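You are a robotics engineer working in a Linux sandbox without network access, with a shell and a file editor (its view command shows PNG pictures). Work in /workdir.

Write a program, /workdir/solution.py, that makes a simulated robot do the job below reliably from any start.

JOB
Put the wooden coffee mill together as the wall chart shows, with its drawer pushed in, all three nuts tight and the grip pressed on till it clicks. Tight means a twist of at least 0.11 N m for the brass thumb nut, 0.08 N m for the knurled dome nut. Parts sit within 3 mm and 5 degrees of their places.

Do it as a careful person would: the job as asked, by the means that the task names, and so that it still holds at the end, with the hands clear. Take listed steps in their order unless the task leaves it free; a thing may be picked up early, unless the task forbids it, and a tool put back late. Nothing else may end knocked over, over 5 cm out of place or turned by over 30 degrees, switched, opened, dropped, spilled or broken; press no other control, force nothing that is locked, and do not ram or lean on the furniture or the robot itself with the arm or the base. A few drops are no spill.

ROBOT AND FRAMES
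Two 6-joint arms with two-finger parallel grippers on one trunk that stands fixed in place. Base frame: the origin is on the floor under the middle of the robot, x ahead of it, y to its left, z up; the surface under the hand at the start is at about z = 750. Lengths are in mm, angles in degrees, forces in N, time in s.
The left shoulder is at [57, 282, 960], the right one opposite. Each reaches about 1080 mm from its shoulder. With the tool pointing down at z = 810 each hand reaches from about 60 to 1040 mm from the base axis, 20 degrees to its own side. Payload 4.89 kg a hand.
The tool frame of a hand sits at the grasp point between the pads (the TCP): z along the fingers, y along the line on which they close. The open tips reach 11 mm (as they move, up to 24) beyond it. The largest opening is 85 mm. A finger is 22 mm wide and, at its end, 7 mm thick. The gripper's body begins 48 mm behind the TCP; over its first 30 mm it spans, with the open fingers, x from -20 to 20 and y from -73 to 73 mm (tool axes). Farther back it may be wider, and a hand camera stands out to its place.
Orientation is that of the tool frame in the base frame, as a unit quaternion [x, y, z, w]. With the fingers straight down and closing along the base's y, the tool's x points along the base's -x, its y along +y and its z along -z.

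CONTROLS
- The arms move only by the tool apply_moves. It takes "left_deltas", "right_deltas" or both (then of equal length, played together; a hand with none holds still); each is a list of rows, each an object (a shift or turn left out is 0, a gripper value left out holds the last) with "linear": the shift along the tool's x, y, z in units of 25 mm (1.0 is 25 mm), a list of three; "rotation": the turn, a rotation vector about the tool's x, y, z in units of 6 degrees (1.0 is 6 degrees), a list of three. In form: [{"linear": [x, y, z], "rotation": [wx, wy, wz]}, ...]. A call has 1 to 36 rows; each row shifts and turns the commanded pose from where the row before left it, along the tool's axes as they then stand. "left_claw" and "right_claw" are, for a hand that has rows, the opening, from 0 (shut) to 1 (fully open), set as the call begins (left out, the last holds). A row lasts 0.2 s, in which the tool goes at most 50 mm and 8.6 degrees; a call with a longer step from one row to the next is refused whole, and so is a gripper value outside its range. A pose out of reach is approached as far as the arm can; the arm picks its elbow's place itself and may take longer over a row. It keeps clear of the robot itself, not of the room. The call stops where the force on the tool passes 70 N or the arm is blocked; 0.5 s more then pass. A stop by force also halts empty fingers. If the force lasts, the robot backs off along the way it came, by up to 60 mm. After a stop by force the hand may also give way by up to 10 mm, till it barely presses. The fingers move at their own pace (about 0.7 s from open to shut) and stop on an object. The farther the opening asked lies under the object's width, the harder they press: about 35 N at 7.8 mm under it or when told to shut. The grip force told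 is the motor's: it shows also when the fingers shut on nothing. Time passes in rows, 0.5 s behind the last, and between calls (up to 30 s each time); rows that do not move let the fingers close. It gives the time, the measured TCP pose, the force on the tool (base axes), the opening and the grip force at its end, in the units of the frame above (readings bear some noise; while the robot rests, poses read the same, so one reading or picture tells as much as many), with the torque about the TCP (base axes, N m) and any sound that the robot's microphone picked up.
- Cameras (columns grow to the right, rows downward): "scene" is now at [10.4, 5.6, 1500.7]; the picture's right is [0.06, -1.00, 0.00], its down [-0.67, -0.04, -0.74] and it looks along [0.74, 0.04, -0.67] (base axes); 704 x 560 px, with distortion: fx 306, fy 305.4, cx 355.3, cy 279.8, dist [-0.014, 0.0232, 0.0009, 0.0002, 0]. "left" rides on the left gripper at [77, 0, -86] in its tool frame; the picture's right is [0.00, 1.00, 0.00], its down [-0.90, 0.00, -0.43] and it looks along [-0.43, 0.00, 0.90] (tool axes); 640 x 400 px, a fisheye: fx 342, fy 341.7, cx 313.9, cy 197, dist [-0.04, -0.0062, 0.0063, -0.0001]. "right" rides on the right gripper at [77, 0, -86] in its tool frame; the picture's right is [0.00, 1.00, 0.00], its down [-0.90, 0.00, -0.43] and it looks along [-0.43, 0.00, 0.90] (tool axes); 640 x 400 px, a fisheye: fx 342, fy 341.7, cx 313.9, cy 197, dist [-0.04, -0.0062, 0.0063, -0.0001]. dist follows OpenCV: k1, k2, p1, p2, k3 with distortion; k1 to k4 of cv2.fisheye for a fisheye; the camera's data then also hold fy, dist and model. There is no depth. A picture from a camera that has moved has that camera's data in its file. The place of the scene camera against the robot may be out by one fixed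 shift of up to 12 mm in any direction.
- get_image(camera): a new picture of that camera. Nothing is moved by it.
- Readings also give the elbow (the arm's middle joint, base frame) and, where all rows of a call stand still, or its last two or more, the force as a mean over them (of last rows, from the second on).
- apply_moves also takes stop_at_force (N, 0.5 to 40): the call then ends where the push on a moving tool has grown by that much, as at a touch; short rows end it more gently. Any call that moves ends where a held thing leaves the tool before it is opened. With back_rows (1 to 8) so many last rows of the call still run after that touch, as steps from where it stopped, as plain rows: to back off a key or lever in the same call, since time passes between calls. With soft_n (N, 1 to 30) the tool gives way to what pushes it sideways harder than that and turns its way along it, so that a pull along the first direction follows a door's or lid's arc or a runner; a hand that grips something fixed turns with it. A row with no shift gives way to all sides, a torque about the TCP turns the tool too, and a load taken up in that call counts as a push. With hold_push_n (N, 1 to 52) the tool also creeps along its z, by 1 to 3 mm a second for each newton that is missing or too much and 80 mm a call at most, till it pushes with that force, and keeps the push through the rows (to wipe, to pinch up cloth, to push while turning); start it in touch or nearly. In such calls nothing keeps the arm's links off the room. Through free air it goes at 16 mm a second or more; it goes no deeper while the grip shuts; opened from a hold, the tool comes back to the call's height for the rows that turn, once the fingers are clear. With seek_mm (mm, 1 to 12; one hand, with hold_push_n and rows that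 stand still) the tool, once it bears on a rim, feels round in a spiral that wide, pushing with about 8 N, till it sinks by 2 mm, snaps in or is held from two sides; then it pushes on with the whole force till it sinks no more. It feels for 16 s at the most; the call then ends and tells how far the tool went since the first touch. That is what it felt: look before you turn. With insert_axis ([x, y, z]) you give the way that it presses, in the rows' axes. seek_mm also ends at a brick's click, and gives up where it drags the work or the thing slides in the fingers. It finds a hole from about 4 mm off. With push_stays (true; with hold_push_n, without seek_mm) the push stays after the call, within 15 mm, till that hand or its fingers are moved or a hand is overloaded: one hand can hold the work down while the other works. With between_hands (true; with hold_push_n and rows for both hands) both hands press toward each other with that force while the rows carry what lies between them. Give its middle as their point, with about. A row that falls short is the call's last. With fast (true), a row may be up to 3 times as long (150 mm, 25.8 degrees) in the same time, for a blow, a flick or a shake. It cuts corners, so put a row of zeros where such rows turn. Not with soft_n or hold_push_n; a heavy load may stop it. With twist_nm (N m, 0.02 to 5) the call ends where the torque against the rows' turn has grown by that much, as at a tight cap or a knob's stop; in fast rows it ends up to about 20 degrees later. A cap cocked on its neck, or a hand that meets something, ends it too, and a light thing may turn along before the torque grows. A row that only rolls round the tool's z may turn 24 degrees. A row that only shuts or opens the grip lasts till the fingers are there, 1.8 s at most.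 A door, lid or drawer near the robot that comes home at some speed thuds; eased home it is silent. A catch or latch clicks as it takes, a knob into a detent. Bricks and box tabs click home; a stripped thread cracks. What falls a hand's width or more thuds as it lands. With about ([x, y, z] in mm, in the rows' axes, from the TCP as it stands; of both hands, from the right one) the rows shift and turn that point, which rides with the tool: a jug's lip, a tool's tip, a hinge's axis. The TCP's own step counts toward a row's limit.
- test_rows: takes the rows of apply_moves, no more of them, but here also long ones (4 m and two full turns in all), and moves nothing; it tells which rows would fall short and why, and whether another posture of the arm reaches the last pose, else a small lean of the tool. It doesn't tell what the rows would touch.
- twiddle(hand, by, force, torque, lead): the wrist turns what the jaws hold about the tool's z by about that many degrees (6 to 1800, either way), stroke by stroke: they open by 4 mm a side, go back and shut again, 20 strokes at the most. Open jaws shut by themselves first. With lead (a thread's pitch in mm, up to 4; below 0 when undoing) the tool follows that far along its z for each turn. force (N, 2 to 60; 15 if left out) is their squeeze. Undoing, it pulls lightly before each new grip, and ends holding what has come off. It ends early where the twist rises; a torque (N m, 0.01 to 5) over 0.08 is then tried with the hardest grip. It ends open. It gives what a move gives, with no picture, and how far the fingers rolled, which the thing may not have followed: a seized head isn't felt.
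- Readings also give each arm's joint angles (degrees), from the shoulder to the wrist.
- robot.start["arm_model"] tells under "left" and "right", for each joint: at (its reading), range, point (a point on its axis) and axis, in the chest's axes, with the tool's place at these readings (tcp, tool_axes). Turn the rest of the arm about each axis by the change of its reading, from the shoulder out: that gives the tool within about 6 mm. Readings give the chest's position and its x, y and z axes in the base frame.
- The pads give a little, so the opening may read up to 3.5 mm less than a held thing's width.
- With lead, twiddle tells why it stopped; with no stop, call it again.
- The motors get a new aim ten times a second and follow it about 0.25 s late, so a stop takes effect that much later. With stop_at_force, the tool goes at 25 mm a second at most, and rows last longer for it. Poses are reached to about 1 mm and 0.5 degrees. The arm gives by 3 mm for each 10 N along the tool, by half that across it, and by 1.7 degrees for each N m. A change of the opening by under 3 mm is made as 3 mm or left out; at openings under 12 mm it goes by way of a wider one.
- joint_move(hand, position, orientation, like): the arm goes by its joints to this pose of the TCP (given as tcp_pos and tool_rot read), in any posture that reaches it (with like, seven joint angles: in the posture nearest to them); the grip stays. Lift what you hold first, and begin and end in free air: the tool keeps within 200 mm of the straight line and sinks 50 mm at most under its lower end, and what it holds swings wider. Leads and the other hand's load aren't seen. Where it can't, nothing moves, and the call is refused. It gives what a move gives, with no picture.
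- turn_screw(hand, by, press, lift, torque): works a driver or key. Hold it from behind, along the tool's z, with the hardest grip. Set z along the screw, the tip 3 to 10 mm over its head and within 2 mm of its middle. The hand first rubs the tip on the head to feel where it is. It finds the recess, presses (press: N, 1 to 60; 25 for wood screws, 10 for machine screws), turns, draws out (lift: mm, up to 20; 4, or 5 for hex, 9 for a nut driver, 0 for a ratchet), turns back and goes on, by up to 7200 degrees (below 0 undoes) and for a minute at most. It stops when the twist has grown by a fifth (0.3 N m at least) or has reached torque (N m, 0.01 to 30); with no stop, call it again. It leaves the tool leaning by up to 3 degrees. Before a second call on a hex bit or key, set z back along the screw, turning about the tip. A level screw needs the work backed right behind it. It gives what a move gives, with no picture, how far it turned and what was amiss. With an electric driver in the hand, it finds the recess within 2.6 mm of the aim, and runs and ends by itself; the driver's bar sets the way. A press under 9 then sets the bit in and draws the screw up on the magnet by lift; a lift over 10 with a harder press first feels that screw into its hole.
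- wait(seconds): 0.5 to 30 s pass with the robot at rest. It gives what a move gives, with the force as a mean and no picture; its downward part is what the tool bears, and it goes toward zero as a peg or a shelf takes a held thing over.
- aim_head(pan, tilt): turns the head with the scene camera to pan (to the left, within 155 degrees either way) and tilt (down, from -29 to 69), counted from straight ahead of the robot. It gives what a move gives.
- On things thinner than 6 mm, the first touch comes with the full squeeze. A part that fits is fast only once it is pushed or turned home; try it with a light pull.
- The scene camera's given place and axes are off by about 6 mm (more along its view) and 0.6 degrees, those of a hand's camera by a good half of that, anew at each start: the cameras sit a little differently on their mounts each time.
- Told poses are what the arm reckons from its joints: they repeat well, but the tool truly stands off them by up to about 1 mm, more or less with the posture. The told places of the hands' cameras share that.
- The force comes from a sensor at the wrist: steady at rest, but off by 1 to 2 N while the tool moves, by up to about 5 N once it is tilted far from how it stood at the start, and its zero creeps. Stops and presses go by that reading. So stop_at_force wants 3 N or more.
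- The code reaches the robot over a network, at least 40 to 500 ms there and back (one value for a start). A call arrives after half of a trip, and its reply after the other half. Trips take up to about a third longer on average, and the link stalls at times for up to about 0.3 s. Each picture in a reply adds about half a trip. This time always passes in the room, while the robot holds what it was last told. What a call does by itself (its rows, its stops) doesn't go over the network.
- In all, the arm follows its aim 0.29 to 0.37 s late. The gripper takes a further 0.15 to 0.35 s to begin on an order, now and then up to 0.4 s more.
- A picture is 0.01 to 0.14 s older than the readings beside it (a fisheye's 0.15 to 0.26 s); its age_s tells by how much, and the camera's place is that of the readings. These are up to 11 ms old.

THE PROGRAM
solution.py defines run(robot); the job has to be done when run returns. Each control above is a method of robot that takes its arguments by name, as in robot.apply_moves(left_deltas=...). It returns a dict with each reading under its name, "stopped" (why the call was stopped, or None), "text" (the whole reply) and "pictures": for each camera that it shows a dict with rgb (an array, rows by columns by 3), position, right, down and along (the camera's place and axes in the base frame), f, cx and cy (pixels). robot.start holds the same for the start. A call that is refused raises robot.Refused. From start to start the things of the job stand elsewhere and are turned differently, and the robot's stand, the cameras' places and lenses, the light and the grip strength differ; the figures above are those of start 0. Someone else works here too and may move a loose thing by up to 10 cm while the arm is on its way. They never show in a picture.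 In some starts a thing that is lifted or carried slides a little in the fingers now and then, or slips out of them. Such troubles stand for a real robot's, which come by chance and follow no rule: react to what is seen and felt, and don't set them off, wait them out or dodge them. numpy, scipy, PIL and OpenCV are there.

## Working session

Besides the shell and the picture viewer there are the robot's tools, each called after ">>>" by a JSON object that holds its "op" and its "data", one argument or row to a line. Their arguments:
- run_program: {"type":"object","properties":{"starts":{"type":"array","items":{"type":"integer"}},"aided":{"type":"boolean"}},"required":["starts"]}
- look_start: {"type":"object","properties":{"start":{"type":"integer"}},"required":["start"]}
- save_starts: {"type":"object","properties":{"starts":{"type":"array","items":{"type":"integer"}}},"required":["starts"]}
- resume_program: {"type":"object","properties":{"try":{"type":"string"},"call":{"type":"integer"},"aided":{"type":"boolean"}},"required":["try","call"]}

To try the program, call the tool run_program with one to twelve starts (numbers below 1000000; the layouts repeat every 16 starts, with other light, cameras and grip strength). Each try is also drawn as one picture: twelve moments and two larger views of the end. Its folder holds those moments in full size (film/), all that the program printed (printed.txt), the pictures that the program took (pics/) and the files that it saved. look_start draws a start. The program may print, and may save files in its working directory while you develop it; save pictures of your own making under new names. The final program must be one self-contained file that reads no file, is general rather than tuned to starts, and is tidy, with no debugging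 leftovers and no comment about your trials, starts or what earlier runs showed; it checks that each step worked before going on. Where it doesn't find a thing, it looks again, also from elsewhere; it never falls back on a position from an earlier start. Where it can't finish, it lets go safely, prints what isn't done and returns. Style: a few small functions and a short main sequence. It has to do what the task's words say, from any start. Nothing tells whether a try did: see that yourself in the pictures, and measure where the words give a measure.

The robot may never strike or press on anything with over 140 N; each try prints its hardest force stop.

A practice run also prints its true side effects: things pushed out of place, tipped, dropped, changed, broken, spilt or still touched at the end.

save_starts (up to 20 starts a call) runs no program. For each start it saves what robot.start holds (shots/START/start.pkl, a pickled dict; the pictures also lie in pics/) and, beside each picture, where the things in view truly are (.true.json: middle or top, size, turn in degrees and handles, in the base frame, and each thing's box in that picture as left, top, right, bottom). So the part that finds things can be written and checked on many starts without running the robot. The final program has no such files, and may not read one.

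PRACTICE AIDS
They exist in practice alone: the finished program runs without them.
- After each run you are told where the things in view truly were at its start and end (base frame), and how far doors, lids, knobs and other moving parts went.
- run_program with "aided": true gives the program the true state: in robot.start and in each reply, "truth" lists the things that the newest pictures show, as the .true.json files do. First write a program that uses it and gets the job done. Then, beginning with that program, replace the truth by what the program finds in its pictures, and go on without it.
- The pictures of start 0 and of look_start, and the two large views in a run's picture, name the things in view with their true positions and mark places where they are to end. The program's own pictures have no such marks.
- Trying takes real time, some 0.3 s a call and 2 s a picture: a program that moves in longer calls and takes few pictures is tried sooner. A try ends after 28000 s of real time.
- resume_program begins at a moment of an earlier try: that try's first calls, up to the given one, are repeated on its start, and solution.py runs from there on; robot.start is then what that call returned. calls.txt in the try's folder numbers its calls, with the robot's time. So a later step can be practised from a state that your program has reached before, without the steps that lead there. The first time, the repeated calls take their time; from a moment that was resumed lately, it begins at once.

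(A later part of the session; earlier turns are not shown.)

```bash
cd /workdir/dev; cat p8_moves.py
```

```text
# ---------------------------------------------------------------- moving parts about


def travel(bench, hand, goal, gap=None, land=True):
    """Up, across above everything on the way and, with land, down to the goal."""
    route = np.linspace(hand.aim[:2, 3], goal[:2, 3], 20)
    clear = 12 + max([TABLE + 50] + [carry(T, shape.hull)[:, 2].max() for shape, T in bench.things()
                                     if norm(route - carry(T, shape.middle)[:2], axis=1).min() < shape.radius + 90])
    lowest = np.vstack([grid([-11, 11], [0], [24]), grid([-42, 100], [0], [-76])]
                       + ([carry(hand.held, hand.load.shape.hull)] if hand.load else []))
    up, over = (hand.within_reach(shift(z=max(0, clear - carry(T, lowest)[:, 2].min())) @ T) for T in (hand.aim, goal))
    for leg, claw in [(up, None), (over, gap)] + [(goal, None)] * land:
        if (claw is not None or not np.allclose(leg, hand.aim, atol=.02)) and not hand.move(leg, pace=35, gap=claw):
            raise Mishap(f'the {hand.side} hand did not get to its place')


def park(bench, hand):
    """Takes a hand out of the way, to where its camera sees the mill."""
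    goal = shift(*bench.mill.pose[:3, 3]) @ turn(z=-55 * hand.outward) @ shift(-260, 0, 230) @ tool(0, 38)
    if norm((goal - hand.aim)[:3, 3]) > 20:
        travel(bench, hand, goal, OPEN)


def on_seat(bench, hand, part):
    """Tells whether a part shows on or over its seat, and counts it as fitted if it is down."""
    view, shape = hand.look(), part.shape
    bench.check_mill(hand, view)
    seat, others = bench.mill.pose @ part.seat, bench.things(part)
    T, _ = best_shift(shape, seat, [view], np.outer(np.arange(part.snug + 4), Z), 1, others)
    part.pose, score = fit(shape, T, [view], [1, 1, 2, 3, 3, 0 if part.round else 5], others=others)
    core = carry(part.pose, shape.core)
    hidden = np.any([other.hides(carry(inv(T), core), carry(inv(T), view.eye)) for other, T in others], 0)
    there = not hidden.all() and score * paint_share(view, view.painted(part.paint), core[~hidden]) > .17
    height = (carry(part.pose, shape.hull) - carry(seat, shape.hull))[:, 2].max()
    part.fitted = part.seat if there and height < max(part.proud + 6, .7 * part.snug) else None
    return there


def take(bench, hand, part, targets):
    """Picks a part up so that it can be set down at one of the targets; tells whether there is a way to."""
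    for looks in range(4):
        grasp, cost = plan_grasp(bench, hand, part, targets)
        if cost > TOO_HARD:
            return False
        top = carry(part.pose, part.shape.hull)[:, 2].max() - carry(grasp, [0, 0, fingertip(part.width)])[2]
        hover = shift(z=top + 28) @ grasp
        if looks == 3 or looks and norm((hover - hand.aim)[:3, 3]) < 15 and norm(rotvec(inv(hover) @ hand.aim)) < 32:
            break
        park(bench, bench.other(hand))
        travel(bench, hand, hover, opening(part))
        cells, on_mill = bench.cells(carry(part.pose, part.shape.middle), 8, 1.5), part.pose[2, 3] > TABLE + 48
        if not (on_seat(bench, hand, part) if on_mill else bench.find(part, [hand.look()], cells, LIKELY, hunches=[part.pose])):
            raise Mishap(f'the {part.name} is not where it was')
    hand.move(shift(z=top + 12) @ grasp, pace=15)
    if not hand.move(grasp, pace=4, stop_at_force=5) and hand.pose[2, 3] > grasp[2, 3] + 1.5:
        bench.bumps.append((mirrored(finger_boxes(hand.gap)[:1]), hand.pose))
        raise Mishap(f'the fingers met something beside the {part.name}')
    hand.fingers(0)
    if abs(hand.gap - part.width) > 3.5:
        raise Mishap(f'the fingers did not get the {part.name}')
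    hand.load, hand.held = part, inv(hand.pose) @ part.pose
    part.pose, part.fitted, bench.bumps = None, None, []
    if not hand.move(shift(z=20) @ hand.aim, pace=5, stop_at_force=7):
        release(hand, 0)
        raise Mishap(f'the {part.name} is stuck')
    return True


def check_load(hand, view):
    """Corrects the load's pose in the hand by a view; tells whether it has stayed put, rather than sagged or swung."""
    shape, T, give = hand.load.shape, hand.pose @ hand.held, [1, .5, 1, .3, 1, .3]
    near, score = fit(shape, T, [view], give, hand.pose)
    sags, pads = np.outer(np.arange(-10, 4), Z), hand.pose @ shift(z=15)
    far = max((best_shift(shape, nudge(T, [0, 0, 0, 0, a, 0], pads), [view], sags, 1) for a in span(24, 4)),
              key=lambda one: one[1])[0]
    far, far_score = fit(shape, far, [view], give, hand.pose)
    slid = far_score > score + .08
    hand.held = inv(hand.pose) @ (far if slid else near)
    return not slid


def headroom(bench, part, T):
    """How far above the pose T a part has to be to clear all that is under it."""
    corner = T[:2, 3] - 350
    under = relief([(part.shape, T)], corner) > TABLE
    return relief(bench.things(part), corner)[under].max() - carry(T, part.shape.hull)[:, 2].min()


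def handiest(bench, hand, targets):
    """The index of the target at which the load is best set down."""
    cost = hindrance(bench, hand, hand.load, targets @ inv(hand.held))
    if cost.min() > 4 * TOO_HARD:
        raise Mishap(f'the {hand.load.name} cannot be set down as it is held')
    return cost.argmin()


def line_up(bench, hand):
    """Brings the load just over its seat in steps, looking at it and at the mill; returns the tool pose that seats it."""
    part = hand.load
    for _ in range(4):
        seats = part.seat @ part.twins
        seat = seats[handiest(bench, hand, bench.mill.pose @ shift(z=part.proud) @ seats)]
        travel(bench, hand, bench.mill.pose @ seat @ inv(hand.held), land=False)
        for height in (headroom(bench, part, bench.mill.pose @ seat) + 10, part.snug + 6, part.snug + 2.5):
            view = hand.look()
            if not check_load(hand, view) & bench.check_mill(hand, view):
                break
            goal = bench.mill.pose @ seat @ inv(hand.held)
            if not hand.move(shift(z=height) @ goal, pace=4, stop_at_force=6):
                break
        else:
            return goal
    raise Mishap(f'the {part.name} could not be lined up')


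def lower(hand, goal, force):
    """Lowers the load to the goal; where it catches, it is tried all round and at last felt in. Tells whether it is down."""
    above, down = hand.aim, goal[2, 3] + max(4, hand.load.proud + 2)
    for x, y in [(0, 0), *circle(0, 0, 0, 1.2, 1)[::2, :2], (0, 0)]:
        if not np.allclose(hand.aim, shift(x, y) @ above):
            hand.move(shift(z=above[2, 3] - hand.aim[2, 3]) @ hand.aim, shift(x, y) @ above, pace=5)
        hand.move(shift(x, y, -3) @ goal, pace=1.5, stop_at_force=force)
        if hand.pose[2, 3] < down:
            return True
    hand.move(hand.aim, hold_push_n=12, seek_mm=3, insert_axis=(-hand.aim[2, :3]).tolist())
    return hand.pose[2, 3] < down and check_load(hand, hand.look())


def release(hand, rise):
    hand.fingers(opening(hand.give_up_load()))
    if rise:
        hand.move(shift(z=rise) @ hand.aim, pace=15)


def rests_aside(bench, hand, part, tilt):
    spot = bench.free_spot(hand, part)
    rests = part.resting(tilt)
    return spot @ (rests[0] @ part.twins if part.round and tilt == 0 else np.array(rests + [T @ turn(z=180) for T in rests] * part.round))


def put_aside(bench, hand, tilt):
    """Sets the load down on a free spot."""
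    targets = rests_aside(bench, hand, hand.load, tilt)
    target = targets[handiest(bench, hand, targets)]
    travel(bench, hand, shift(z=15) @ target @ inv(hand.held))
    check_load(hand, hand.look())
    hand.move(shift(z=-4) @ target @ inv(hand.held), pace=3, stop_at_force=4)
    part = hand.load
    release(hand, 35)
    part.pose = target


def move_aside(bench, part, tilts):
    """Moves a part to a free spot, at the first of the tilts that can be had."""
    hand = bench.nearer_hand(part.pose)
    for tilt in tilts:
        if take(bench, hand, part, rests_aside(bench, hand, part, tilt)):
            return put_aside(bench, hand, tilt)
    raise Mishap(f'there is no way to take the {part.name}')


def fetch(bench, part, targets):
    """Takes a part for one of the targets, by way of a free spot if it lies badly; returns the hand."""
    for _ in range(3):
        hand = bench.nearer_hand(part.pose)
        if take(bench, hand, part, targets):
            return hand
        move_aside(bench, part, (0, 90))
    raise Mishap(f'the {part.name} could not be turned the right way up')


def tour(bench, height):
    """Views of the trays and the table before them."""
    views = []
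    for hand in bench.hands:
        park(bench, bench.other(hand))
        for x, y in ((-170, 110), (-50, 177)):
            travel(bench, hand, shift(x, y * hand.outward, height) @ bench.middle @ tool(0), OPEN)
            views.append(hand.look())
    return views


def look_for(bench, part):
    """Searches round the place where a part was last, and then the whole table."""
    views = []
    if part.pose is not None:
        last, hand = part.pose[:3, 3], bench.nearer_hand(part.pose)
        park(bench, bench.other(hand))
        if part.snug and part.seat is not None and norm((bench.mill.pose @ part.seat)[:2, 3] - last[:2]) < 15:
            travel(bench, hand, bench.mill.pose @ shift(*part.seat[:3, 3] + [0, 0, 70]) @ tool(0), OPEN, land=False)
            if on_seat(bench, hand, part):
                return
        for x in (-60, -150):
            travel(bench, hand, hand.within_reach(shift(last[0] + x, last[1], TABLE + 180) @ tool(0)), OPEN, land=False)
            views.append(hand.look())
            if bench.find(part, views, bench.cells(last, 130, 2.5), SURE):
                return
    if not bench.find(part, views + tour(bench, 220), bench.cells(bench.middle[:3, 3] - [80, 0, 0], 340, 2.5), LIKELY):
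        raise Mishap(f'the {part.name} is nowhere to be seen')
```

```bash
cd /workdir/dev; cat p9_job.py; cat x_debug.py x_tools.py x_resume.py lg.sh
```

```text
# ---------------------------------------------------------------- the steps of the job


def survey(bench):
    """Finds the mill, the trays and the parts."""
    views = [hand.look() for hand in bench.hands]
    travel(bench, bench.left, shift(480, 330, 1050) @ tool(0))
    for x, y in ((600, 0), (500, -120), (680, 60)):
        travel(bench, bench.right, shift(x, y, 1050) @ tool(0))
        views.append(bench.right.look())
        if bench.find_mill(views, (770, 0), 300):
            break
    else:
        raise Mishap('the mill is nowhere to be seen')
    bench.middle = shift(*bench.mill.pose[:3, 3])
    views = bench.first_views = tour(bench, 175)
    bench.find_mill(views, bench.mill.pose[:3, 3], 40)
    bench.trays = [find_tray(views[1]), find_tray(views[3])]
    if None in bench.trays:
        raise Mishap('a tray is nowhere to be seen')
    cells = bench.cells(bench.middle[:3, 3] - [45, 0, 0], 290, 2.5)
    by_ease = sorted(bench.parts, key=lambda part: (part.paint is STEEL, -part.shape.radius if part.width > 25 else 0))
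    for need, lies in ((SURE, 1), (LIKELY, None)):
        for part in by_ease:
            if part.pose is None:
                bench.find(part, views, cells[bench.laid_out(cells)], need, part.lies[:lies])


def workplace(bench):
    """Where the mill is best worked on: drawn out from between the trays."""
    left, right = (carry(T, shape.hull) for shape, T in bench.trays)
    x = min(bench.mill.pose[0, 3], min(left[:, 0].min(), right[:, 0].min()) - 22)
    place = shift(x, (left[:, 1].min() + right[:, 1].max()) / 2, TABLE)
    while max(hand.stretch(place @ shift(z=250) @ DOWN) for hand in bench.hands) > .95:
        place = shift(-10) @ place
    return place


def clear_lane(bench, part):
    """Moves a part off the table before the mill."""
    x, y, z = carry(inv(workplace(bench)), carry(part.pose, part.shape.middle))
    if x > -250 and abs(y) < 125 and not bench.on_tray(part.pose[None, :3, 3])[0]:
        move_aside(bench, part, (round(lean(part.pose) / 90) * 90, 0))


def draw_mill_out(bench, mill):
    """Slides the mill to the workplace by its top plate, one finger in the hole."""
    place = workplace(bench)
    hand = min(bench.hands, key=lambda hand: hand.stretch(mill.pose @ shift(z=160) @ DOWN))
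    hold = shift(-39.5, 0, 73 + fingertip(41)) @ tool(-90 * hand.outward)
    park(bench, bench.other(hand))
    for _ in range(3):
        travel(bench, hand, mill.pose @ shift(z=70) @ hold, 56)
        if bench.check_mill(hand, hand.look()):
            if norm((mill.pose - place)[:3, 3]) < 20:
                return
            hand.move(mill.pose @ shift(z=20) @ hold, pace=20)
            if not hand.move(mill.pose @ hold, pace=4, stop_at_force=6):
                raise Mishap('the fingers met something on the mill')
            hand.fingers(0)
            if abs(hand.gap - 40) < 5:
                hand.move(place @ hold, pace=10)
                moved = hand.pose @ inv(hold)
                mill.pose = shift(*moved[:2, 3], TABLE) @ turn(z=heading(moved[:3, 0]))
            hand.fingers(56)
    raise Mishap('the mill could not be drawn out')


def look_at_front(bench, hand):
    park(bench, bench.other(hand))
    travel(bench, hand, bench.mill.pose @ shift(-140, 0, 130) @ tool(0, 20))
    view = hand.look()
    bench.check_mill(hand, view)
    return view


def drawer_gap(bench, hand, drawer):
    """How far the drawer stands out of the mill."""
    view = look_at_front(bench, hand)
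    home, others = bench.mill.pose @ drawer.seat, [(BODY, bench.mill.pose)]
    T, _ = best_shift(DRAWER, home, [view], np.outer(np.arange(-120, 2), home[:3, 0]), 1, others)
    T, score = fit(DRAWER, T, [view], [3, 1, 1, 0, 2, 2], others=others)
    if score < LIKELY:
        drawer.pose, drawer.fitted = T, None
        raise Mishap('the drawer is not in the mill')
    drawer.fitted = inv(bench.mill.pose) @ T
    return (drawer.seat - drawer.fitted)[0, 3]


def carry_drawer_in(bench, drawer):
    """Carries the drawer half way into the mill, which the hand hides meanwhile; returns the hand."""
    before, halfway = shift(-160, 0, 12), shift(-96, 0, 12)
    look_at_front(bench, bench.nearer_hand(drawer.pose))
    hand = fetch(bench, drawer, [bench.mill.pose @ shift(-10) @ halfway])
    travel(bench, hand, bench.mill.pose @ before @ inv(hand.held))
    check_load(hand, hand.look())
    for y, z in ((0, 0), (0, -1.2), (0, 1.2), (2, 0), (-2, 0)):
        way = bench.mill.pose @ shift(0, y, z)
        hand.move(way @ before @ inv(hand.held), pace=5)
        hand.move(way @ halfway @ inv(hand.held), pace=2, stop_at_force=3.5)
        if (inv(way) @ hand.pose @ hand.held)[0, 3] > -110:
            release(hand, 0)
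            hand.move(shift(-25, 0, 50) @ hand.aim, pace=15)
            return hand
    hand.move(way @ before @ inv(hand.held), pace=8)
    raise Mishap('the drawer caught on the mill')


def slide_drawer_in(bench, drawer):
    """Puts the drawer into the mill, if it is not there yet, and pushes it home with the fingertips."""
    hand = carry_drawer_in(bench, drawer) if drawer.fitted is None else bench.left
    for allowed in (1.8, 3, 3):
        gap = drawer_gap(bench, hand, drawer)
        if gap < allowed:
            return
        inward = bench.mill.pose[:3, 0]
        push = bench.mill.pose @ shift(-90.5, 0, 27) @ tool(0, 30) @ shift(z=-fingertip(0))
        back = shift(*-(gap + 12) * inward) @ push
        hand.move(shift(z=50) @ back, gap=0)
        hand.move(back, pace=12)
        hand.move(shift(*4 * inward) @ push, pace=3, stop_at_force=4)
        hand.move(shift(-15, 0, 30) @ hand.aim, pace=15, gap=OPEN)
    raise Mishap('the drawer does not go home')


def set_on(bench, part, force=4):
    """Fetches a part and sets it on its seat; returns the hand, open round it."""
    hand = fetch(bench, part, bench.mill.pose @ shift(z=part.proud) @ part.seat @ part.twins)
    for _ in range(3):
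        if lower(hand, line_up(bench, hand), force):
            release(hand, 0)
            return hand
        hand.move(shift(z=15) @ hand.aim, pace=5)
    raise Mishap(f'the {part.name} does not go on')


def stack(bench, part):
    """Sets a part on, lifts the hand off and makes sure by a look that the part is down."""
    if part.fitted is None:
        hand = set_on(bench, part)
        rise = headroom(bench, part, bench.mill.pose @ part.seat) + part.shape.hull[:, 2].max() + 12
        hand.move(shift(z=rise) @ hand.aim, pace=15)
        if not on_seat(bench, hand, part) or part.fitted is None:
            raise Mishap(f'the {part.name} is not on its seat')


def over(bench, part, height, gap, yaw=0.):
    """The tool pose with the fingertips, that far apart, that high above a part's seat."""
    return shift(*carry(bench.mill.pose @ part.seat, [0, 0, height + fingertip(gap)])) @ tool(yaw)


def touch_top(bench, hand, part, yaw=0.):
    """Sets the shut fingertips on a part; returns how far it stands above its seat."""
    top = over(bench, part, part.shape.hull[:, 2].max(), 0, yaw)
    travel(bench, hand, shift(z=22) @ top, 0)
    hand.move(shift(z=-7) @ top, pace=2, stop_at_force=4)
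    return hand.pose[2, 3] - top[2, 3]


def turn_nut(bench, hand, nut, pitch, torque, rounds):
    """Turns a nut down its thread, by 1000 degrees a round; tells whether the twist has reached the torque."""
    travel(bench, hand, over(bench, nut, 36, nut.width), nut.width + 10)
    bench.check_mill(hand, hand.look())
    hand.move(over(bench, nut, 30, nut.width), pace=8)
    for _ in range(rounds):
        hand.move(over(bench, nut, 7.5, nut.width), pace=4, stop_at_force=5)
        if 'torque asked' in hand.twiddle(by=1000, lead=pitch, torque=torque):
            return True
    return False


def check_nut(bench, hand, nut, tight):
    height = touch_top(bench, hand, nut)
    hand.move(shift(z=25) @ hand.aim, pace=10)
    if height < -4.5:
        nut.pose, nut.fitted = bench.mill.pose @ shift(z=20), None
        raise Mishap(f'the {nut.name} has come off')
    if height > 3 or not tight:
        raise Mishap(f'the {nut.name} does not go down tight')


def start_thumb_nut(bench, nut):
    """Runs a nut down to just above the bridge, which would tip if one end were tightened alone."""
    stack(bench, nut)
    turn_nut(bench, free_hand_at(bench, nut), nut, 1., .15, 2)


def tighten_thumb_nut(bench, nut):
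    stack(bench, nut)
    hand = free_hand_at(bench, nut)
    check_nut(bench, hand, nut, turn_nut(bench, hand, nut, 1., .15, 4))


def free_hand_at(bench, part):
    """The hand on the side of a part's seat, with the other one out of its way."""
    hand = bench.nearer_hand(bench.mill.pose @ part.seat)
    park(bench, bench.other(hand))
    return hand


def screw_dome_nut_on(bench, nut):
    """The left hand stops the spindle from turning: it pinches the setting wheel towards the left thumb nut."""
    left, right = bench.hands
    pinch = shift(8, 22.3, 146) @ tool(0, 80) @ shift(z=-fingertip(74))
    stack(bench, nut)
    park(bench, left)
    travel(bench, right, over(bench, nut, 50, nut.width, 60), nut.width + 10)
    bench.check_mill(right, right.look())
    travel(bench, left, bench.mill.pose @ shift(-130) @ pinch, OPEN)
    left.move(bench.mill.pose @ shift(-35) @ pinch, pace=20)
    try:
        left.move(bench.mill.pose @ pinch, pace=5, stop_at_force=5)
        left.fingers(0)
        if abs(left.gap - 72) > 5:
            raise Mishap('the setting wheel could not be held')
        tight = turn_nut(bench, right, nut, 1.25, .14, 5)
    finally:
        left.fingers(OPEN)
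        left.move(bench.mill.pose @ shift(-130) @ pinch, pace=15)
    check_nut(bench, right, nut, tight)


def point_crank(bench, crank):
    """Turns the spindle by the dome nut until the crank points to the right, as on the chart."""
    hand, nut, grip = bench.right, *bench.parts[-2:]
    park(bench, bench.left)
    for _ in range(5):
        travel(bench, hand, bench.mill.pose @ shift(10, -40, 260) @ tool(90), OPEN)
        view = hand.look()
        bench.check_mill(hand, view)
        hub, others = bench.mill.pose @ shift(z=crank.seat[2, 3]), bench.things(crank)
        T = max((best_shift(CRANK, hub @ turn(z=a), [view], np.zeros((1, 3)), 2, others) for a in range(-180, 180, 2)),
                key=lambda one: one[1])[0]
        T, _ = fit(CRANK, T, [view], [.5, .5, 1, 2, 2, 4], pivot=np.zeros(3), others=others)
        crank.fitted = inv(bench.mill.pose) @ T
        grip.seat, off = crank.fitted @ shift(68, 0, 8.7), wrap(-90 - heading(crank.fitted[:3, 0]))
        if abs(off) < 2:
            return
        hand.move(over(bench, nut, 40, nut.width, 20 - off / 2), gap=nut.width + 10)
        hand.move(over(bench, nut, 4, nut.width, 20 - off / 2), pace=5, stop_at_force=5)
        hand.fingers(0)
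        hand.move(over(bench, nut, 4, nut.width, 20 + off / 2), pace=4)
        hand.fingers(nut.width + 10)
    raise Mishap('the crank does not point to the right')


def press_grip_on(bench, grip):
    """Sets the grip on the crank's pin and presses on its top, harder and harder, till it snaps in."""
    if grip.fitted is None:
        bench.left.heard = bench.right.heard = ''
        set_on(bench, grip, 12)
    hand = free_hand_at(bench, grip)
    touch_top(bench, hand, grip, 45)
    for push in (15, 22, 30, 40, 52, None):
        snapped = 'snap' in bench.left.heard + bench.right.heard
        if push and not snapped:
            hand.move(*[hand.aim] * 10, hold_push_n=push)
    hand.move(shift(z=25) @ hand.aim, pace=10)
    if not snapped:
        raise Mishap('the grip does not click')
    grip.fitted = grip.seat


def free_hands(bench):
    """Sets down what a hand still holds, and lifts the hands off the work."""
    for hand in bench.hands:
        if hand.load:
            put_aside(bench, hand, round(lean(hand.pose @ hand.held) / 90) * 90)
        elif hand.gap < 60:
            hand.fingers(hand.gap + 9)


def persist(bench, step, part):
    """Does a step, trying again after a mishap."""
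    for tries in range(6):
        try:
            if tries:
                free_hands(bench)
            if part is not bench.mill and part.fitted is None and (tries or part.pose is None):
                look_for(bench, part)
            return step(bench, part)
        except Mishap as mishap:
            print('Mishap:', mishap)
    raise Mishap(f'giving up on the {part.name}')


def run(robot):
    bench = Bench(robot)
    drawer, spindle, ring, hopper, bridge, left_nut, right_nut, spacer, wheel, crank, dome_nut, grip = bench.parts
    steps = [*[(clear_lane, part) for part in bench.parts], (draw_mill_out, bench.mill), (slide_drawer_in, drawer),
             (stack, spindle), (stack, ring), (stack, hopper), (stack, bridge),
             (start_thumb_nut, left_nut), (start_thumb_nut, right_nut),
             (tighten_thumb_nut, right_nut), (tighten_thumb_nut, left_nut),
             (stack, spacer), (stack, wheel), (stack, crank), (screw_dome_nut_on, dome_nut),
             (point_crank, crank), (press_grip_on, grip), (point_crank, crank), (slide_drawer_in, drawer)]
    try:
        survey(bench)
        for step, part in steps:
            persist(bench, step, part)
        print('The coffee mill is put together.')
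    except (Mishap, robot.Refused) as trouble:
        print('Not done:', trouble)
    with suppress(Mishap, robot.Refused):
        free_hands(bench)
        for hand in bench.hands:
            travel(bench, hand, hand.home, OPEN)

def wrapf(name, before=None, after=None, owner=None):
    f = getattr(owner, name) if owner else globals()[name]
    def g(*a, **k):
        before and before(*a, **k); r = f(*a, **k); after and after(r, *a, **k); return r
    g.__name__ = name
    setattr(owner, name, g) if owner else globals().__setitem__(name, g)
B = [None]; FITS = []; FOUND = []
def terr(part, T):
    ts = [t for t in SPY[0].truth if t['name'] == TRUE[part.name]]
    if not ts or T is None: return ''
    c = carry(T, part.shape.middle); t = min(ts, key=lambda t: norm(c - t['centre']))
    return 'ERR %s (true z%s yaw %s tilt %s)' % ((c - t['centre']).round(1), t['foot_top_z'][0], t['yaw'], t['tilt'])
def shot(v, items, tag): overlay(v, items, 'o%03d_%s' % (SPY[0].pic, tag.replace(' ', '_')))
wrapf('fit', after=lambda r, shape, T, views, *a, **k: FITS.append((shape, r[0], r[1], views, T)))
wrapf('search', after=lambda r, *a, **k: FOUND.__setitem__(slice(None), r))
def found(r, bench, part, views, cells, need, *a, **k):
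    log('  find', part.name, r, 'need', need, [round(float(s), 2) for T, s in FOUND[:4]], P(part.pose if r else FOUND[0][0]), terr(part, part.pose if r else FOUND[0][0]))
    if len(views) == 1 and FOUND[0][0] is not None: shot(views[0], [(part.shape, part.pose if r else FOUND[0][0])], 'find_' + part.name)
wrapf('find', after=found, owner=Bench)
wrapf('find_mill', after=lambda r, b, *a, **k: log('  find_mill', r, [round(float(s), 2) for T, s in FOUND[:3]], P(b.mill.pose), terr(b.mill, b.mill.pose)), owner=Bench)
def checked_mill(r, b, hand, view):
    f = FITS[0]; log('  mill', r, '%.2f' % f[2], 'moved', (f[1] - f[4])[:2, 3], P(b.mill.pose), terr(b.mill, b.mill.pose))
    shot(view, ([(hand.load.shape, hand.pose @ hand.held)] if hand.load else []) + [(BODY, b.mill.pose)] + [(p.shape, b.mill.pose @ p.fitted) for p in b.parts if p.fitted is not None], 'mill')
wrapf('check_mill', before=lambda *a: FITS.clear(), after=checked_mill, owner=Bench)
def checked_load(r, hand, view):
    was = FITS[0][4]; d = inv(hand.pose) @ (hand.pose @ hand.held) @ inv(was) @ hand.pose; m = carry(inv(hand.pose) @ was, hand.load.shape.middle)
    log('  load', hand.load.name, r, [round(f[2], 2) for f in FITS], 'shift', carry(d, m) - m, 'turn', rotvec(d), 'gap', hand.gap, terr(hand.load, hand.pose @ hand.held))
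    if not r or FITS[0][2] < .3: shot(view, [(hand.load.shape, hand.pose @ hand.held), (hand.load.shape, was)], 'load')
wrapf('check_load', before=lambda *a: FITS.clear(), after=checked_load)
wrapf('plan_grasp', after=lambda r, bench, hand, part, targets: log('  plan', part.name, hand.side, '%.1f' % r[1], *([H(r[0]), 'tips', carry(inv(part.pose) @ r[0], [0, 0, fingertip(part.width)])] if r[0] is not None else [])))
wrapf('lower', after=lambda r, hand, goal, *a: log('  lower', r, H(goal), 'off', (hand.pose - goal)[:3, 3], 'F', hand.force))
def seated(r, bench, hand, part):
    f = FITS[-1]; log('  seated', part.name, r, part.fitted is not None, '%.2f' % f[2], P(inv(bench.mill.pose @ part.seat) @ f[1]), terr(part, bench.mill.pose @ part.seat))
wrapf('on_seat', after=seated)
wrapf('touch_top', after=lambda r, bench, hand, part, *a: log('  touch', part.name, '%.1f' % r))
wrapf('drawer_gap', after=lambda r, bench, hand, part: log('  gap %.1f' % r, '%.2f' % FITS[-1][2], terr(part, bench.mill.pose @ part.seat)))
STRAYS = {}
def strays(v, hand):
    for t in SPY[0].truth:
        if t['name'] not in TRUE.values():
            key = min([k for k in STRAYS if k[0] == t['name'] and norm(np.subtract(STRAYS[k], t['centre'])) < 20] or [(t['name'], len(STRAYS))], key=lambda k: norm(np.subtract(STRAYS.get(k, t['centre']), t['centre'])))
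            if key in STRAYS and 1.5 < norm(np.subtract(STRAYS[key], t['centre'])) and 'ball' not in t['name']: log('  STRAY', t['name'], STRAYS[key], '->', t['centre'])
            STRAYS[key] = t['centre']
wrapf('look', after=strays, owner=Hand)
COUNT, LOOKS, HOME = [0], [], [os.path.basename(os.getcwd()), None]
wrapf('look', after=lambda v, hand: LOOKS.append((v.pose, hand.side)), owner=Hand)
def begin(bench, step, part):
    B[0] = bench; COUNT[0] += 1
    if 'STATE' in globals(): HOME[:] = STATE['run'], STATE['views']
    elif HOME[1] is None: HOME[1] = [(side, k + 2, pose) for k, (pose, side) in enumerate(LOOKS) if any(v.pose is pose for v in bench.first_views)]
    if step is not clear_lane:
        log('STEP', step.__name__, part.name, 'wall %.0f' % (time.time() - T0))
        hs = [h.__dict__.pop('robot') for h in bench.hands]; fv = bench.first_views
        for v in fv: v.spread = {}
        try: pickle.dump(dict(n=SPY[0].n, count=COUNT[0] - 1, run=HOME[0], views=HOME[1], mill=bench.mill.pose, parts=[(p.pose, p.fitted, p.seat) for p in bench.parts], hands=[{k: v for k, v in h.__dict__.items() if k not in ('reply', 'load')} for h in bench.hands],
                              trays=[(s.hull.max(0), T) for s, T in bench.trays], middle=bench.middle), open('s%03d.pkl' % SPY[0].n, 'wb'))
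        finally:
            for h, r in zip(bench.hands, hs): h.robot = r
wrapf('persist', before=begin)
_init = Mishap.__init__
def mishap(s, *a): _init(s, *a); log('MISHAP', *a, '| last fit %.2f' % FITS[-1][2] if FITS else '')
Mishap.__init__ = mishap
T0 = time.time()
_run = run
def run(robot):
    SPY[0] = Spy(robot)
    try: _run(SPY[0])
    finally: log('END wall %.0f' % (time.time() - T0))

# ---- development only
import pickle, os, time
np.set_printoptions(precision=1, suppress=True, linewidth=170)
class Spy:
    def __init__(s, robot, base=0):
        s.robot, s.start, s.n, s.last, s.t, s.truth = robot, robot.start, base, robot.start, 0, []
        s.Refused = robot.Refused
    def __getattr__(s, name):
        def call(**k):
            r = getattr(s.robot, name)(**k); s.n += 1; s.last = r; s.t = r.get('t', s.t)
            if name == 'get_image': s.truth = r.get('truth', []); s.pic = s.n
            elif extra(r['text']):
                side = k.get('hand') or ('left' if 'left_deltas' in k else 'right')
                log('   ', name, {a: b for a, b in k.items() if 'deltas' not in a and a != 'insert_axis'}, np.array(r[side + '_tcp_pos']), 'F', np.array(r[side + '_force']), '|', extra(r['text']))
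            return r
        return call
def extra(text):
    return ' / '.join(l for l in text.split('\n') if l.strip() and not l.startswith(('left_', 'right_', 'chest', 'head pan', 't:', 'left joints', 'right joints'))).replace('the force on the tool changed by as much as was asked; the commanded pose now lies on the row\'s line, as far along as the tool got', 'touch').replace('; the commanded pose is now the measured one', '')[:400]
SPY = [None]
LOG = []
def log(*a):
    LOG.append(('#%d t%.0f ' % (SPY[0].n, SPY[0].t) if SPY[0] else '') + ' '.join(map(str, a)))
    with open('log.txt', 'a') as f: f.write(LOG[-1] + '\n')
def P(T): return 'None' if T is None else '%s%s' % (T[:3, 3].round(1), rotvec(T).round(1))
def H(T): return '%s y%.0f t%.0f' % (T[:3, 3].round(), wrap(heading(T[:3, 1]) - 90), np.degrees(np.arctan2(-T[2, 0], -T[2, 2])))
def overlay(v, items, name, scale=2):
    im = cv2.resize((255 * np.clip(v.colour[..., ::-1] * .8, 0, 1) ** .65).astype(np.uint8), None, fx=scale, fy=scale, interpolation=cv2.INTER_CUBIC)
    for k, (s, T) in enumerate(items):
        for q in v.outline(s, T, [(a, b) for a, b in items if b is not T])[1]:
            cv2.circle(im, tuple(((q + .5) * scale - .5).round().astype(int)), 1, [(255, 0, 255), (255, 255, 0), (0, 255, 0)][min(k, 2)], -1)
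    cv2.imwrite(name + '.jpg', im)
TRUE = {'body': 'coffee mill body', 'drawer': 'grounds drawer', 'bridge': 'black bridge', 'spindle': 'mill spindle', 'grinding ring': 'grinding ring', 'hopper': 'copper hopper',
        'spacer': 'white spacer', 'setting wheel': 'setting wheel', 'crank': 'mill crank', 'left thumb nut': 'brass thumb nut', 'right thumb nut': 'brass thumb nut', 'dome nut': 'knurled dome nut', 'grip': 'wooden crank grip'}
# ---- resume from a pickled step: build.sh x_resume.py after setting RESUME in /workdir/dev/resume.txt ("run call")
import glob, json
RUN, N = open('/workdir/dev/resume.txt').read().split()[:2]
STATE = pickle.load(open('/workdir/runs/%s/s%03d.pkl' % (RUN, int(N)), 'rb'))
def _campose(p):
    T = shift(*p['position']); T[:3, :3] = Rotation.from_matrix(np.column_stack([p[k] for k in ('right', 'down', 'along')])).as_matrix(); return T
def _hand_init(s, robot, side):
    s.__dict__.update(STATE['hands'][side == 'right']); s.robot, s.load, s.reply = robot, None, robot.start
    s.__dict__.setdefault('home', shift(560, 250 * s.outward, 1080) @ DOWN); s.note(robot.start)
Hand.__init__ = _hand_init
def survey(bench):
    SPY[0].n = int(N); bench.mill.pose, bench.middle = STATE['mill'], STATE['middle']
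    for p, (pose, fitted, seat) in zip(bench.parts, STATE['parts']): p.pose, p.fitted, p.seat = pose, fitted, seat
    for (x, y, z), T in STATE['trays']:
        rims = [Box([s * (x - 3.5), -y, 0], [s * x, y, RIM - TABLE]) for s in (-1, 1)] + [Box([-x, s * (y - 3.5), 0], [x, s * y, RIM - TABLE]) for s in (-1, 1)]
        bench.trays.append((Shape(Box([-x, -y, 0], [x, y, TRAY - TABLE]), *rims), T))
    for side, k, pose in STATE['views']:
        f = sorted(glob.glob('/workdir/runs/%s/pics/*_[lr]*.png' % STATE['run']))[k]; p = json.load(open(f[:-4] + '.json')); p['rgb'] = cv2.imread(f)[..., ::-1].copy()
        h = bench.hands[side == 'right']; bench.first_views.append(View(p, pose, h.white, [(mirrored(finger_boxes(85)), pose @ inv(h.mount))]))
    COUNT[0] = 0
_persist = persist
def persist(bench, step, part):
    if COUNT[0] < STATE['count']: COUNT[0] += 1
    else: _persist(bench, step, part)
#!/bin/bash
# lg.sh run from to : compact log lines between two call numbers
awk -v a=$2 -v b=$3 '{n=substr($1,2)+0; if (n>=a && n<=b) print}' /workdir/runs/$1/log.txt | sed -e "s/{'hand'.*torque': \(0\.[0-9]*\)}/\1/" -e 's/the twist at the wrist rose to the torque asked for/TIGHT/' -e 's/apply_moves //' -e "s/'stop_at_force'/saf/" -e 's/stopped in row/row/' -e 's/  */ /g' | cut -c1-${4:-190}
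```

```bash
cd /workdir; ls runs | tail -20; dev/lg.sh 021_start48 314 345 220; echo; dev/lg.sh 021_start61 316 340 220
```

```text
017_start24
017_start25
017_start26
017_start27
018_start28
018_start29
018_start30
018_start31
019_start32
019_start35
019_start40
019_start44
020_start35
020_start38
020_start40
020_start44
021_start48
021_start55
021_start59
021_start61
#314 t805 mill True 0.74 moved [-0.2 -0.5] [682.4 117.6 750. ][0. 0. 0.] ERR [ 0.4 -1.4 1. ] (true z750.0 yaw -90.0 tilt 0)
#314 t805 seated crank True True 0.45 [ 0.4 -0.6 5.3][-1.3 1.2 0.3] ERR [-1.3 -0.1 3. ] (true z896.0 yaw -15.0 tilt 8)
#314 t805 STEP screw_dome_nut_on dome nut wall 1300
#314 t805 plan dome nut right 3.2 [ 767. -110. 781.] y60 t0 tips [0. 0. 3.]
#317 t810 find dome nut True need 0.25 [0.58, 0.51, 0.46, 0.44] [ 767.2 -108. 754. ][0. 0. 0.] ERR [2.2 1. 0. ] (true z754.0 yaw -90.0 tilt 0)
#317 t810 plan dome nut right 3.0 [ 767. -108. 781.] y60 t0 tips [0. 0. 3.]
#324 t821 load dome nut True [0.55, 0.55] shift [ 1.1 -0.3 0.6] turn [-0. 0.1 -0. ] gap 21.6 ERR [ 1.2 0.6 -0.3] (true z938.0 yaw -106.0 tilt 0)
#324 t821 mill True 0.89 moved [1.1 1.7] [683.5 119.3 750. ][ 0. 0. -0.2] ERR [1.5 0.3 1. ] (true z750.0 yaw -90.0 tilt 0)
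#326 t823 load dome nut True [0.5, 0.42] shift [ 0.9 -0.4 0.2] turn [-0. 0.1 -0. ] gap 21.6 ERR [ 1. -0.3 -0.3] (true z933.0 yaw -106.0 tilt 0)
#326 t823 mill True 0.80 moved [-0.2 0.3] [683.3 119.7 750. ][ 0. 0. -0.2] ERR [1.3 0.7 1. ] (true z750.0 yaw -90.0 tilt 0)
#328 t824 load dome nut True [0.62, 0.62] shift [ 0.3 -0. -0.1] turn [-0. 0. -0.] gap 21.6 ERR [ 1.2 -0.1 -0.9] (true z930.0 yaw -106.0 tilt 0)
#328 t824 mill True 0.65 moved [-1.7 -0.3] [681.6 119.4 750. ][ 0. 0. -0.] ERR [-0.4 0.4 1. ] (true z750.0 yaw -90.0 tilt 0)
#330 t828 {saf: 4} [681.9 120.4 949.6] F [0.2 0.1 0.8] | row 7 (right hand): touch
#330 t828 lower True [682. 120. 941.] y45 t-0 off [-0. 0.1 8.2] F [0.2 0.1 0.8]
#333 t830 mill True 0.85 moved [1.4 0.1] [683.1 119.4 750. ][ 0. 0. -0.3] ERR [1.1 0.4 1. ] (true z750.0 yaw -90.0 tilt 0)
#333 t830 seated dome nut True True 0.44 [-0.4 -0.1 -0.9][ 0.5 0.2 -0. ] ERR [-14.9 -2.6 62. ] (true z846.0 yaw 16.0 tilt 28)
#335 t832 mill True 0.63 moved [0.3 0.6] [683.4 120.1 750. ][ 0. 0. -0.2] ERR [1.4 1.1 1. ] (true z750.0 yaw -90.0 tilt 0)
#343 t849 mill True 0.55 moved [-0.2 -2. ] [683.2 118.1 750. ][ 0. 0. -0.5] ERR [ 1.2 -0.9 1. ] (true z750.0 yaw -90.0 tilt 0)

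#316 t941 mill True 0.81 moved [-0.5 -0.1] [681.1 69.8 750. ][ 0. 0. -0.] ERR [-0.9 -0.2 1. ] (true z750.0 yaw -90.0 tilt 0)
#316 t941 seated crank True True 0.47 [-0.1 -0.4 4.9][ 0. 1.1 -0.2] ERR [-2.6 1.1 3. ] (true z896.0 yaw -15.0 tilt 8)
#316 t941 STEP screw_dome_nut_on dome nut wall 1494
#316 t941 plan dome nut right 2.2 [ 764. -160. 781.] y60 t0 tips [0. 0. 3.]
#319 t948 find dome nut True need 0.25 [0.65, 0.57, 0.43, 0.42] [ 764.8 -159. 754. ][0. 0. 0.] ERR [-0.2 -0. 0. ] (true z754.0 yaw -90.0 tilt 0)
#319 t948 plan dome nut right 2.1 [ 765. -159. 781.] y75 t0 tips [0. 0. 3.]
#326 t962 load dome nut True [0.75, 0.67] shift [ 0.1 0.6 -0.1] turn [-0. 0.1 0. ] gap 21.5 ERR [ 0.3 -0.4 0.2] (true z939.0 yaw -120.0 tilt 0)
#326 t962 mill True 0.71 moved [-0.2 -0.3] [680.9 69.4 750. ][0. 0. 0.7] ERR [-1.1 -0.6 1. ] (true z750.0 yaw -90.0 tilt 0)
#328 t964 load dome nut True [0.77, 0.77] shift [-0.4 0. -0. ] turn [ 0. -0. 0.] gap 21.5 ERR [-0.4 -0.1 -0.3] (true z934.0 yaw -119.0 tilt 0)
#328 t964 mill True 0.71 moved [-0.2 -0.4] [680.7 69. 750. ][0. 0. 1.1] ERR [-1.3 -1. 1. ] (true z750.0 yaw -90.0 tilt 0)
#330 t967 load dome nut True [0.75, 0.75] shift [-0.1 0. 0.1] turn [ 0. 0. -0.] gap 21.5 ERR [-0.4 0.8 0.3] (true z929.0 yaw -119.0 tilt 0)
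#330 t967 mill True 0.67 moved [-0.2 -0.1] [680.5 68.9 750. ][0. 0. 1.2] ERR [-1.5 -1.1 1. ] (true z750.0 yaw -90.0 tilt 0)
#332 t971 {saf: 4} [680.5 68.7 950.4] F [ 0.1 -0.3 1.2] | row 6 (right hand): touch
#332 t971 lower True [680. 68. 941.] y46 t0 off [0.2 0.3 9. ] F [ 0.1 -0.3 1.2]
#334 t974 {} [679.8 68.3 991.6] F [-0.2 -0.5 -0.2] | heard: thud, thud, thud, thud
#335 t974 mill True 0.65 moved [ 0.2 -0.1] [680.7 68.8 750. ][0. 0. 1.2] ERR [-1.3 -1.2 1. ] (true z750.0 yaw -90.0 tilt 0)
#335 t974 seated dome nut True True 0.44 [ 0.1 0. -0.5][ 0.3 -0.6 0. ] ERR [248.7 558.8 913. ] (true z-7.0 yaw 2.0 tilt 120)
#337 t977 mill True 0.79 moved [1.3 0.3] [682. 69.1 750. ][0. 0. 0.4] ERR [-0. -0.9 1. ] (true z750.0 yaw -90.0 tilt 0)
```

```bash
cd /workdir; for r in 020_start44 020_start35 020_start38; do echo == $r; grep -n "STEP" runs/$r/log.txt | tail -6; done; n=$(grep "STEP.*dome" runs/020_start44/log.txt | head -1 | cut -d' ' -f1 | tr -d '#'); dev/lg.sh 020_start44 $n 600 260
```

```text
== 020_start44
146:#266 t788 STEP stack setting wheel wall 1350
160:#285 t817 STEP stack crank wall 1393
178:#311 t862 STEP screw_dome_nut_on dome nut wall 1450
224:#390 t1134 STEP point_crank crank wall 2357
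227:#402 t1160 STEP press_grip_on grip wall 2396
240:#427 t1209 STEP slide_drawer_in drawer wall 2471
== 020_start35
150:#272 t833 STEP stack setting wheel wall 1366
164:#291 t869 STEP stack crank wall 1416
178:#310 t907 STEP screw_dome_nut_on dome nut wall 1463
225:#445 t1376 STEP point_crank crank wall 2679
228:#458 t1406 STEP press_grip_on grip wall 2722
243:#484 t1462 STEP slide_drawer_in drawer wall 2796
== 020_start38
158:#300 t796 STEP stack setting wheel wall 1363
175:#326 t832 STEP stack crank wall 1418
189:#345 t862 STEP screw_dome_nut_on dome nut wall 1460
210:#388 t1072 STEP point_crank crank wall 2288
213:#402 t1098 STEP press_grip_on grip wall 2330
238:#449 t1181 STEP slide_drawer_in drawer wall 2459
#311 t862 mill True 0.80 moved [0.3 0.1] [739.1 70.6 750. ][0. 0. 0.6] ERR [ 0.1 -0.4 1. ] (true z750.0 yaw -89.0 tilt 0)
#311 t862 seated crank 0.49 h 1.1 [0.6 0.2 1. ][-0. 0.3 -0.1] ERR [-0.5 0.4 2. ] (true z896.0 yaw -15.0 tilt 8)
#311 t862 STEP screw_dome_nut_on dome nut wall 1450
#311 t862 plan dome nut right 3.7 [ 817. -158. 781.] y75 t0 tips [0. 0. 3.]
#314 t868 find dome nut True need 0.25 [0.6, 0.52, 0.38, 0.37] [ 815. -157.7 754. ][0. 0. 0.] ERR [0. 1.3 0. ] (true z754.0 yaw -90.0 tilt 0)
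#314 t868 plan dome nut right 3.4 [ 815. -158. 781.] y75 t0 tips [0. 0. 3.]
#321 t881 load dome nut True [0.63, 0.63] shift [ 0. -0.1 -0.2] turn [-0. 0. -0.] gap 21.6 ERR [0.5 1.3 0.6] (true z939.0 yaw -119.0 tilt 0)
#321 t881 mill True 0.79 moved [-0.5 2. ] [738.6 72.6 750. ][0. 0. 0.7] ERR [-0.4 1.6 1. ] (true z750.0 yaw -89.0 tilt 0)
#323 t883 load dome nut True [0.63, 0.7] shift [ 0.1 -0. -0.1] turn [-0. 0. -0.] gap 21.6 ERR [0.6 1.1 0.2] (true z932.0 yaw -119.0 tilt 0)
#323 t883 mill True 0.75 moved [-0.4 -0.4] [738.2 72.2 750. ][0. 0. 0.8] ERR [-0.8 1.2 1. ] (true z750.0 yaw -89.0 tilt 0)
#325 t884 load dome nut False [0.65, 0.78] shift [ 2.3 -0.3 -2.7] turn [ 0. 1.4 -0. ] gap 21.6 ERR [-0.5 -0.9 3.4] (true z929.0 yaw -119.0 tilt 0)
#325 t884 mill True 0.70 moved [ 0.2 -0. ] [738.5 72.2 750. ][0. 0. 0.7] ERR [-0.5 1.2 1. ] (true z750.0 yaw -89.0 tilt 0)
#328 t887 load dome nut True [0.78, 0.78] shift [ 0.2 -0. -0.2] turn [ 0. 0.1 -0. ] gap 21.6 ERR [-0.9 -1. 3.5] (true z936.0 yaw -119.0 tilt 1)
#328 t887 mill True 0.75 moved [0.1 0.2] [738.6 72.4 750. ][0. 0. 0.8] ERR [-0.4 1.4 1. ] (true z750.0 yaw -89.0 tilt 0)
#330 t889 load dome nut True [0.77, 0.77] shift [ 0.1 -0. -0.1] turn [ 0. 0.1 -0. ] gap 21.6 ERR [-0.8 -1. 3.5] (true z929.0 yaw -119.0 tilt 1)
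#330 t889 mill True 0.69 moved [-0.2 -0.1] [738.4 72.3 750. ][0. 0. 0.7] ERR [-0.6 1.3 1. ] (true z750.0 yaw -89.0 tilt 0)
#332 t891 load dome nut True [0.75, 0.74] shift [ 0.1 0.1 -0.1] turn [-0. 0.1 0. ] gap 21.6 ERR [-0.9 -1.3 3.7] (true z927.0 yaw -119.0 tilt 1)
#332 t891 mill True 0.68 moved [-0. -0.2] [738.4 72.1 750. ][0. 0. 0.8] ERR [-0.6 1.1 1. ] (true z750.0 yaw -89.0 tilt 0)
#334 t894 {saf: 4} [740.2 73.8 950.6] F [-0.2 -0.1 1.7] | row 4 (right hand): touch
#336 t897 {saf: 4} [741.3 73.8 950.7] F [0.2 0.2 2. ] | row 4 (right hand): touch
#338 t899 {saf: 4} [740.2 74.5 950.7] F [-0.5 -0.2 1.1] | row 4 (right hand): touch
#340 t902 {saf: 4} [739.1 74.5 950.8] F [-0.4 0.1 1. ] | row 4 (right hand): touch
#342 t904 {saf: 4} [739.2 72.7 949.5] F [ 0.3 -0.2 0.6] | row 3 (right hand): touch
#344 t907 {saf: 4} [739.7 72.7 949.4] F [-0.5 -0.6 0.4] | row 5 (right hand): touch
#346 t910 {saf: 4} [739.3 73.2 949.4] F [-1. -1.6 0.7] | row 4 (right hand): touch
#347 t927 {'hold_push_n': 12, 'seek_mm': 3} [737.4 72.2 948.9] F [0.4 0.7 9.5] | the right tool went since the first touch: [-1.9, -1.1, -0.6]
#347 t927 lower False [740. 74. 938.] y45 t2 off [-2.3 -1.6 10.9] F [0.4 0.7 9.5]
#351 t931 load dome nut True [0.64, 0.65] shift [ 0.1 -0. -0.2] turn [-0. 0.1 0. ] gap 21.3 ERR [-0.6 -1.3 3.4] (true z936.0 yaw -113.0 tilt 1)
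#351 t931 mill True 0.73 moved [-0.5 0.8] [737.9 72.9 750. ][0. 0. 0.3] ERR [-0.1 1.9 1. ] (true z750.0 yaw -90.0 tilt 0)
#353 t933 load dome nut False [0.59, 0.7] shift [-2.1 0.1 1.1] turn [ 0. 12.1 -0. ] gap 21.3 ERR [1. 0.5 1.1] (true z931.0 yaw -113.0 tilt 1)
#353 t933 mill True 0.73 moved [-0. -0.2] [737.9 72.8 750. ][0. 0. 0.3] ERR [-0.1 1.8 1. ] (true z750.0 yaw -90.0 tilt 0)
#356 t936 load dome nut True [0.71, 0.69] shift [0.2 0.1 0. ] turn [-0. -0. 0.] gap 21.3 ERR [0.3 0.4 0.1] (true z937.0 yaw -113.0 tilt 13)
#356 t936 mill True 0.89 moved [ 0.7 -0.8] [738.6 72. 750. ][0. 0. 0.3] ERR [0.6 1. 1. ] (true z750.0 yaw -90.0 tilt 0)
#358 t938 load dome nut True [0.73, 0.59] shift [-0.2 0. 0. ] turn [-0. -0. 0.] gap 21.3 ERR [-0.1 0.4 1.4] (true z930.0 yaw -113.0 tilt 13)
#358 t938 mill True 0.82 moved [-0.3 -0.1] [738.3 71.9 750. ][0. 0. 0.5] ERR [0.3 0.9 1. ] (true z750.0 yaw -90.0 tilt 0)
#360 t940 load dome nut True [0.72, 0.74] shift [ 0.2 -0. -0.1] turn [-0. 0. 0.] gap 21.3 ERR [-0.1 0.5 1.3] (true z926.0 yaw -113.0 tilt 13)
#360 t940 mill True 0.83 moved [0.1 0.2] [738.4 72.1 750. ][0. 0. 0.5] ERR [0.4 1.1 1. ] (true z750.0 yaw -90.0 tilt 0)
#362 t943 {saf: 4} [735.7 69.9 947.5] F [-0.2 -0.1 1. ] | row 6 (right hand): touch
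#362 t943 lower True [736. 70. 939.] y45 t14 off [-0.5 -0.4 8.9] F [-0.2 -0.1 1. ]
#365 t946 mill True 0.88 moved [0.3 0.2] [738.7 72.3 750. ][0. 0. 0.4] ERR [0.7 1.3 1. ] (true z750.0 yaw -90.0 tilt 0)
#365 t946 seated dome nut 0.64 h 10.4 [-0.3 -1.1 10.1][-1.6 0.5 -0. ] ERR [-0.3 1.3 -8. ] (true z922.0 yaw -113.0 tilt 0)
#368 t949 mill True 0.66 moved [0. 0.8] [738.7 73.1 750. ][ 0. 0. -0.1] ERR [0.7 2.1 1. ] (true z750.0 yaw -90.0 tilt 0)
#376 t968 mill True 0.53 moved [ 0.4 -1.8] [739.1 71.3 750. ][0. 0. 0.2] ERR [1.1 0.3 1. ] (true z750.0 yaw -90.0 tilt 0)
#379 t1038 twiddle 0.14 [738.2 74.9 946.7] F [ 0. -0.4 0.7] | fingers rolled: 1020.0 / strokes: 7
#382 t1107 twiddle 0.14 [738.5 75.1 942.9] F [-0.9 -0.1 0.9] | fingers rolled: 1020.0 / strokes: 7
#385 t1126 twiddle 0.14 [739. 75.3 945.4] F [-0.2 -0.4 0.1] | fingers rolled: 76.0 / strokes: 3 / stopped: TIGHT
#388 t1129 mill True 0.56 moved [-0.1 -0.2] [739. 71.1 750. ][ 0. 0. -0.2] ERR [0. 0.1 1. ] (true z750.0 yaw -90.0 tilt 0)
#388 t1129 seated dome nut 0.54 h 2.3 [0.3 0.2 2.2][-0.3 -0.2 0. ] ERR [ 0.1 -2.9 -0. ] (true z914.0 yaw -112.0 tilt 2)
#390 t1134 STEP point_crank crank wall 2357
#394 t1142 mill True 0.71 moved [-0.2 1.9] [738.8 73.1 750. ][0. 0. 0.2] ERR [-0.2 2.1 1. ] (true z750.0 yaw -90.0 tilt 0)
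#402 t1160 mill True 0.70 moved [0.4 0.2] [739.2 73.2 750. ][ 0. 0. -0.] ERR [0.2 2.2 1. ] (true z750.0 yaw -90.0 tilt 0)
#402 t1160 STEP press_grip_on grip wall 2396
#402 t1160 plan grip right 6.0 [ 639. -179. 777.] y40 t45 tips [ 3.1 0. 18.9]
#405 t1167 find grip True need 0.25 [0.43, 0.0] [ 668.3 -155.6 762.8][ 104.4 37.2 -104.7] ERR [ 1.5 2. -0.2] (true z750.0 yaw -141.0 tilt 91)
#405 t1167 plan grip right 6.2 [ 641. -178. 777.] y39 t45 tips [ 3.1 0. 18.9]
#412 t1181 load grip True [0.76, 0.82] shift [ 0.1 -0. -1. ] turn [-0. 0.1 -0. ] gap 26.5 ERR [-0.3 0.1 -2.2] (true z949.0 yaw 120.0 tilt 2)
#412 t1181 mill True 0.73 moved [-1.1 -0.6] [738.1 72.7 750. ][0. 0. 0.3] ERR [-0.9 1.7 1. ] (true z750.0 yaw -90.0 tilt 0)
#414 t1183 load grip True [0.78, 0.79] shift [ 0.3 0. -0.4] turn [ 0. -0. 0.] gap 26.5 ERR [-0.2 0.5 -0.5] (true z937.0 yaw 120.0 tilt 2)
#414 t1183 mill True 0.92 moved [-0.1 -0.2] [738. 72.5 750. ][0. 0. 0.4] ERR [-1. 1.5 1. ] (true z750.0 yaw -90.0 tilt 0)
#416 t1185 load grip True [0.77, 0.79] shift [ 0.1 0. -0.2] turn [0. 0. 0.] gap 26.5 ERR [-0.2 0.4 -0.6] (true z933.0 yaw 120.0 tilt 2)
#416 t1185 mill True 0.75 moved [ 0.7 -0.2] [738.8 72.3 750. ][ 0. 0. -0.6] ERR [-0.2 1.3 1. ] (true z750.0 yaw -90.0 tilt 0)
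#418 t1190 lower True [732. 16. 948.] y120 t-44 off [-0.2 -0.5 -1.8] F [ 0.8 -1.9 4. ]
#423 t1200 {saf: 5} [738.6 2.4 969.1] F [ 0. -0.2 2.4] | row 9 (right hand): touch
#425 t1205 {'hold_push_n': 22} [739.4 1.8 965.6] F [-0.7 -4.3 22. ] | heard: snap
#427 t1209 STEP slide_drawer_in drawer wall 2471
#433 t1219 mill True 0.72 moved [ 1.2 -2.3] [740. 70. 750.][ 0. 0. -0.1] ERR [ 1. -1. 1.] (true z750.0 yaw -90.0 tilt 0)
#436 t1225 {saf: 4} [635.7 70.2 797.2] F [-1.3 -0.1 -0.5] | row 6 (left hand): touch
#441 t1231 mill True 0.74 moved [0.5 0.1] [740.5 70.1 750. ][ 0. 0. -0.3] ERR [ 1.5 -0.9 1. ] (true z750.0 yaw -90.0 tilt 0)
#445 t1239 END wall 2496
```

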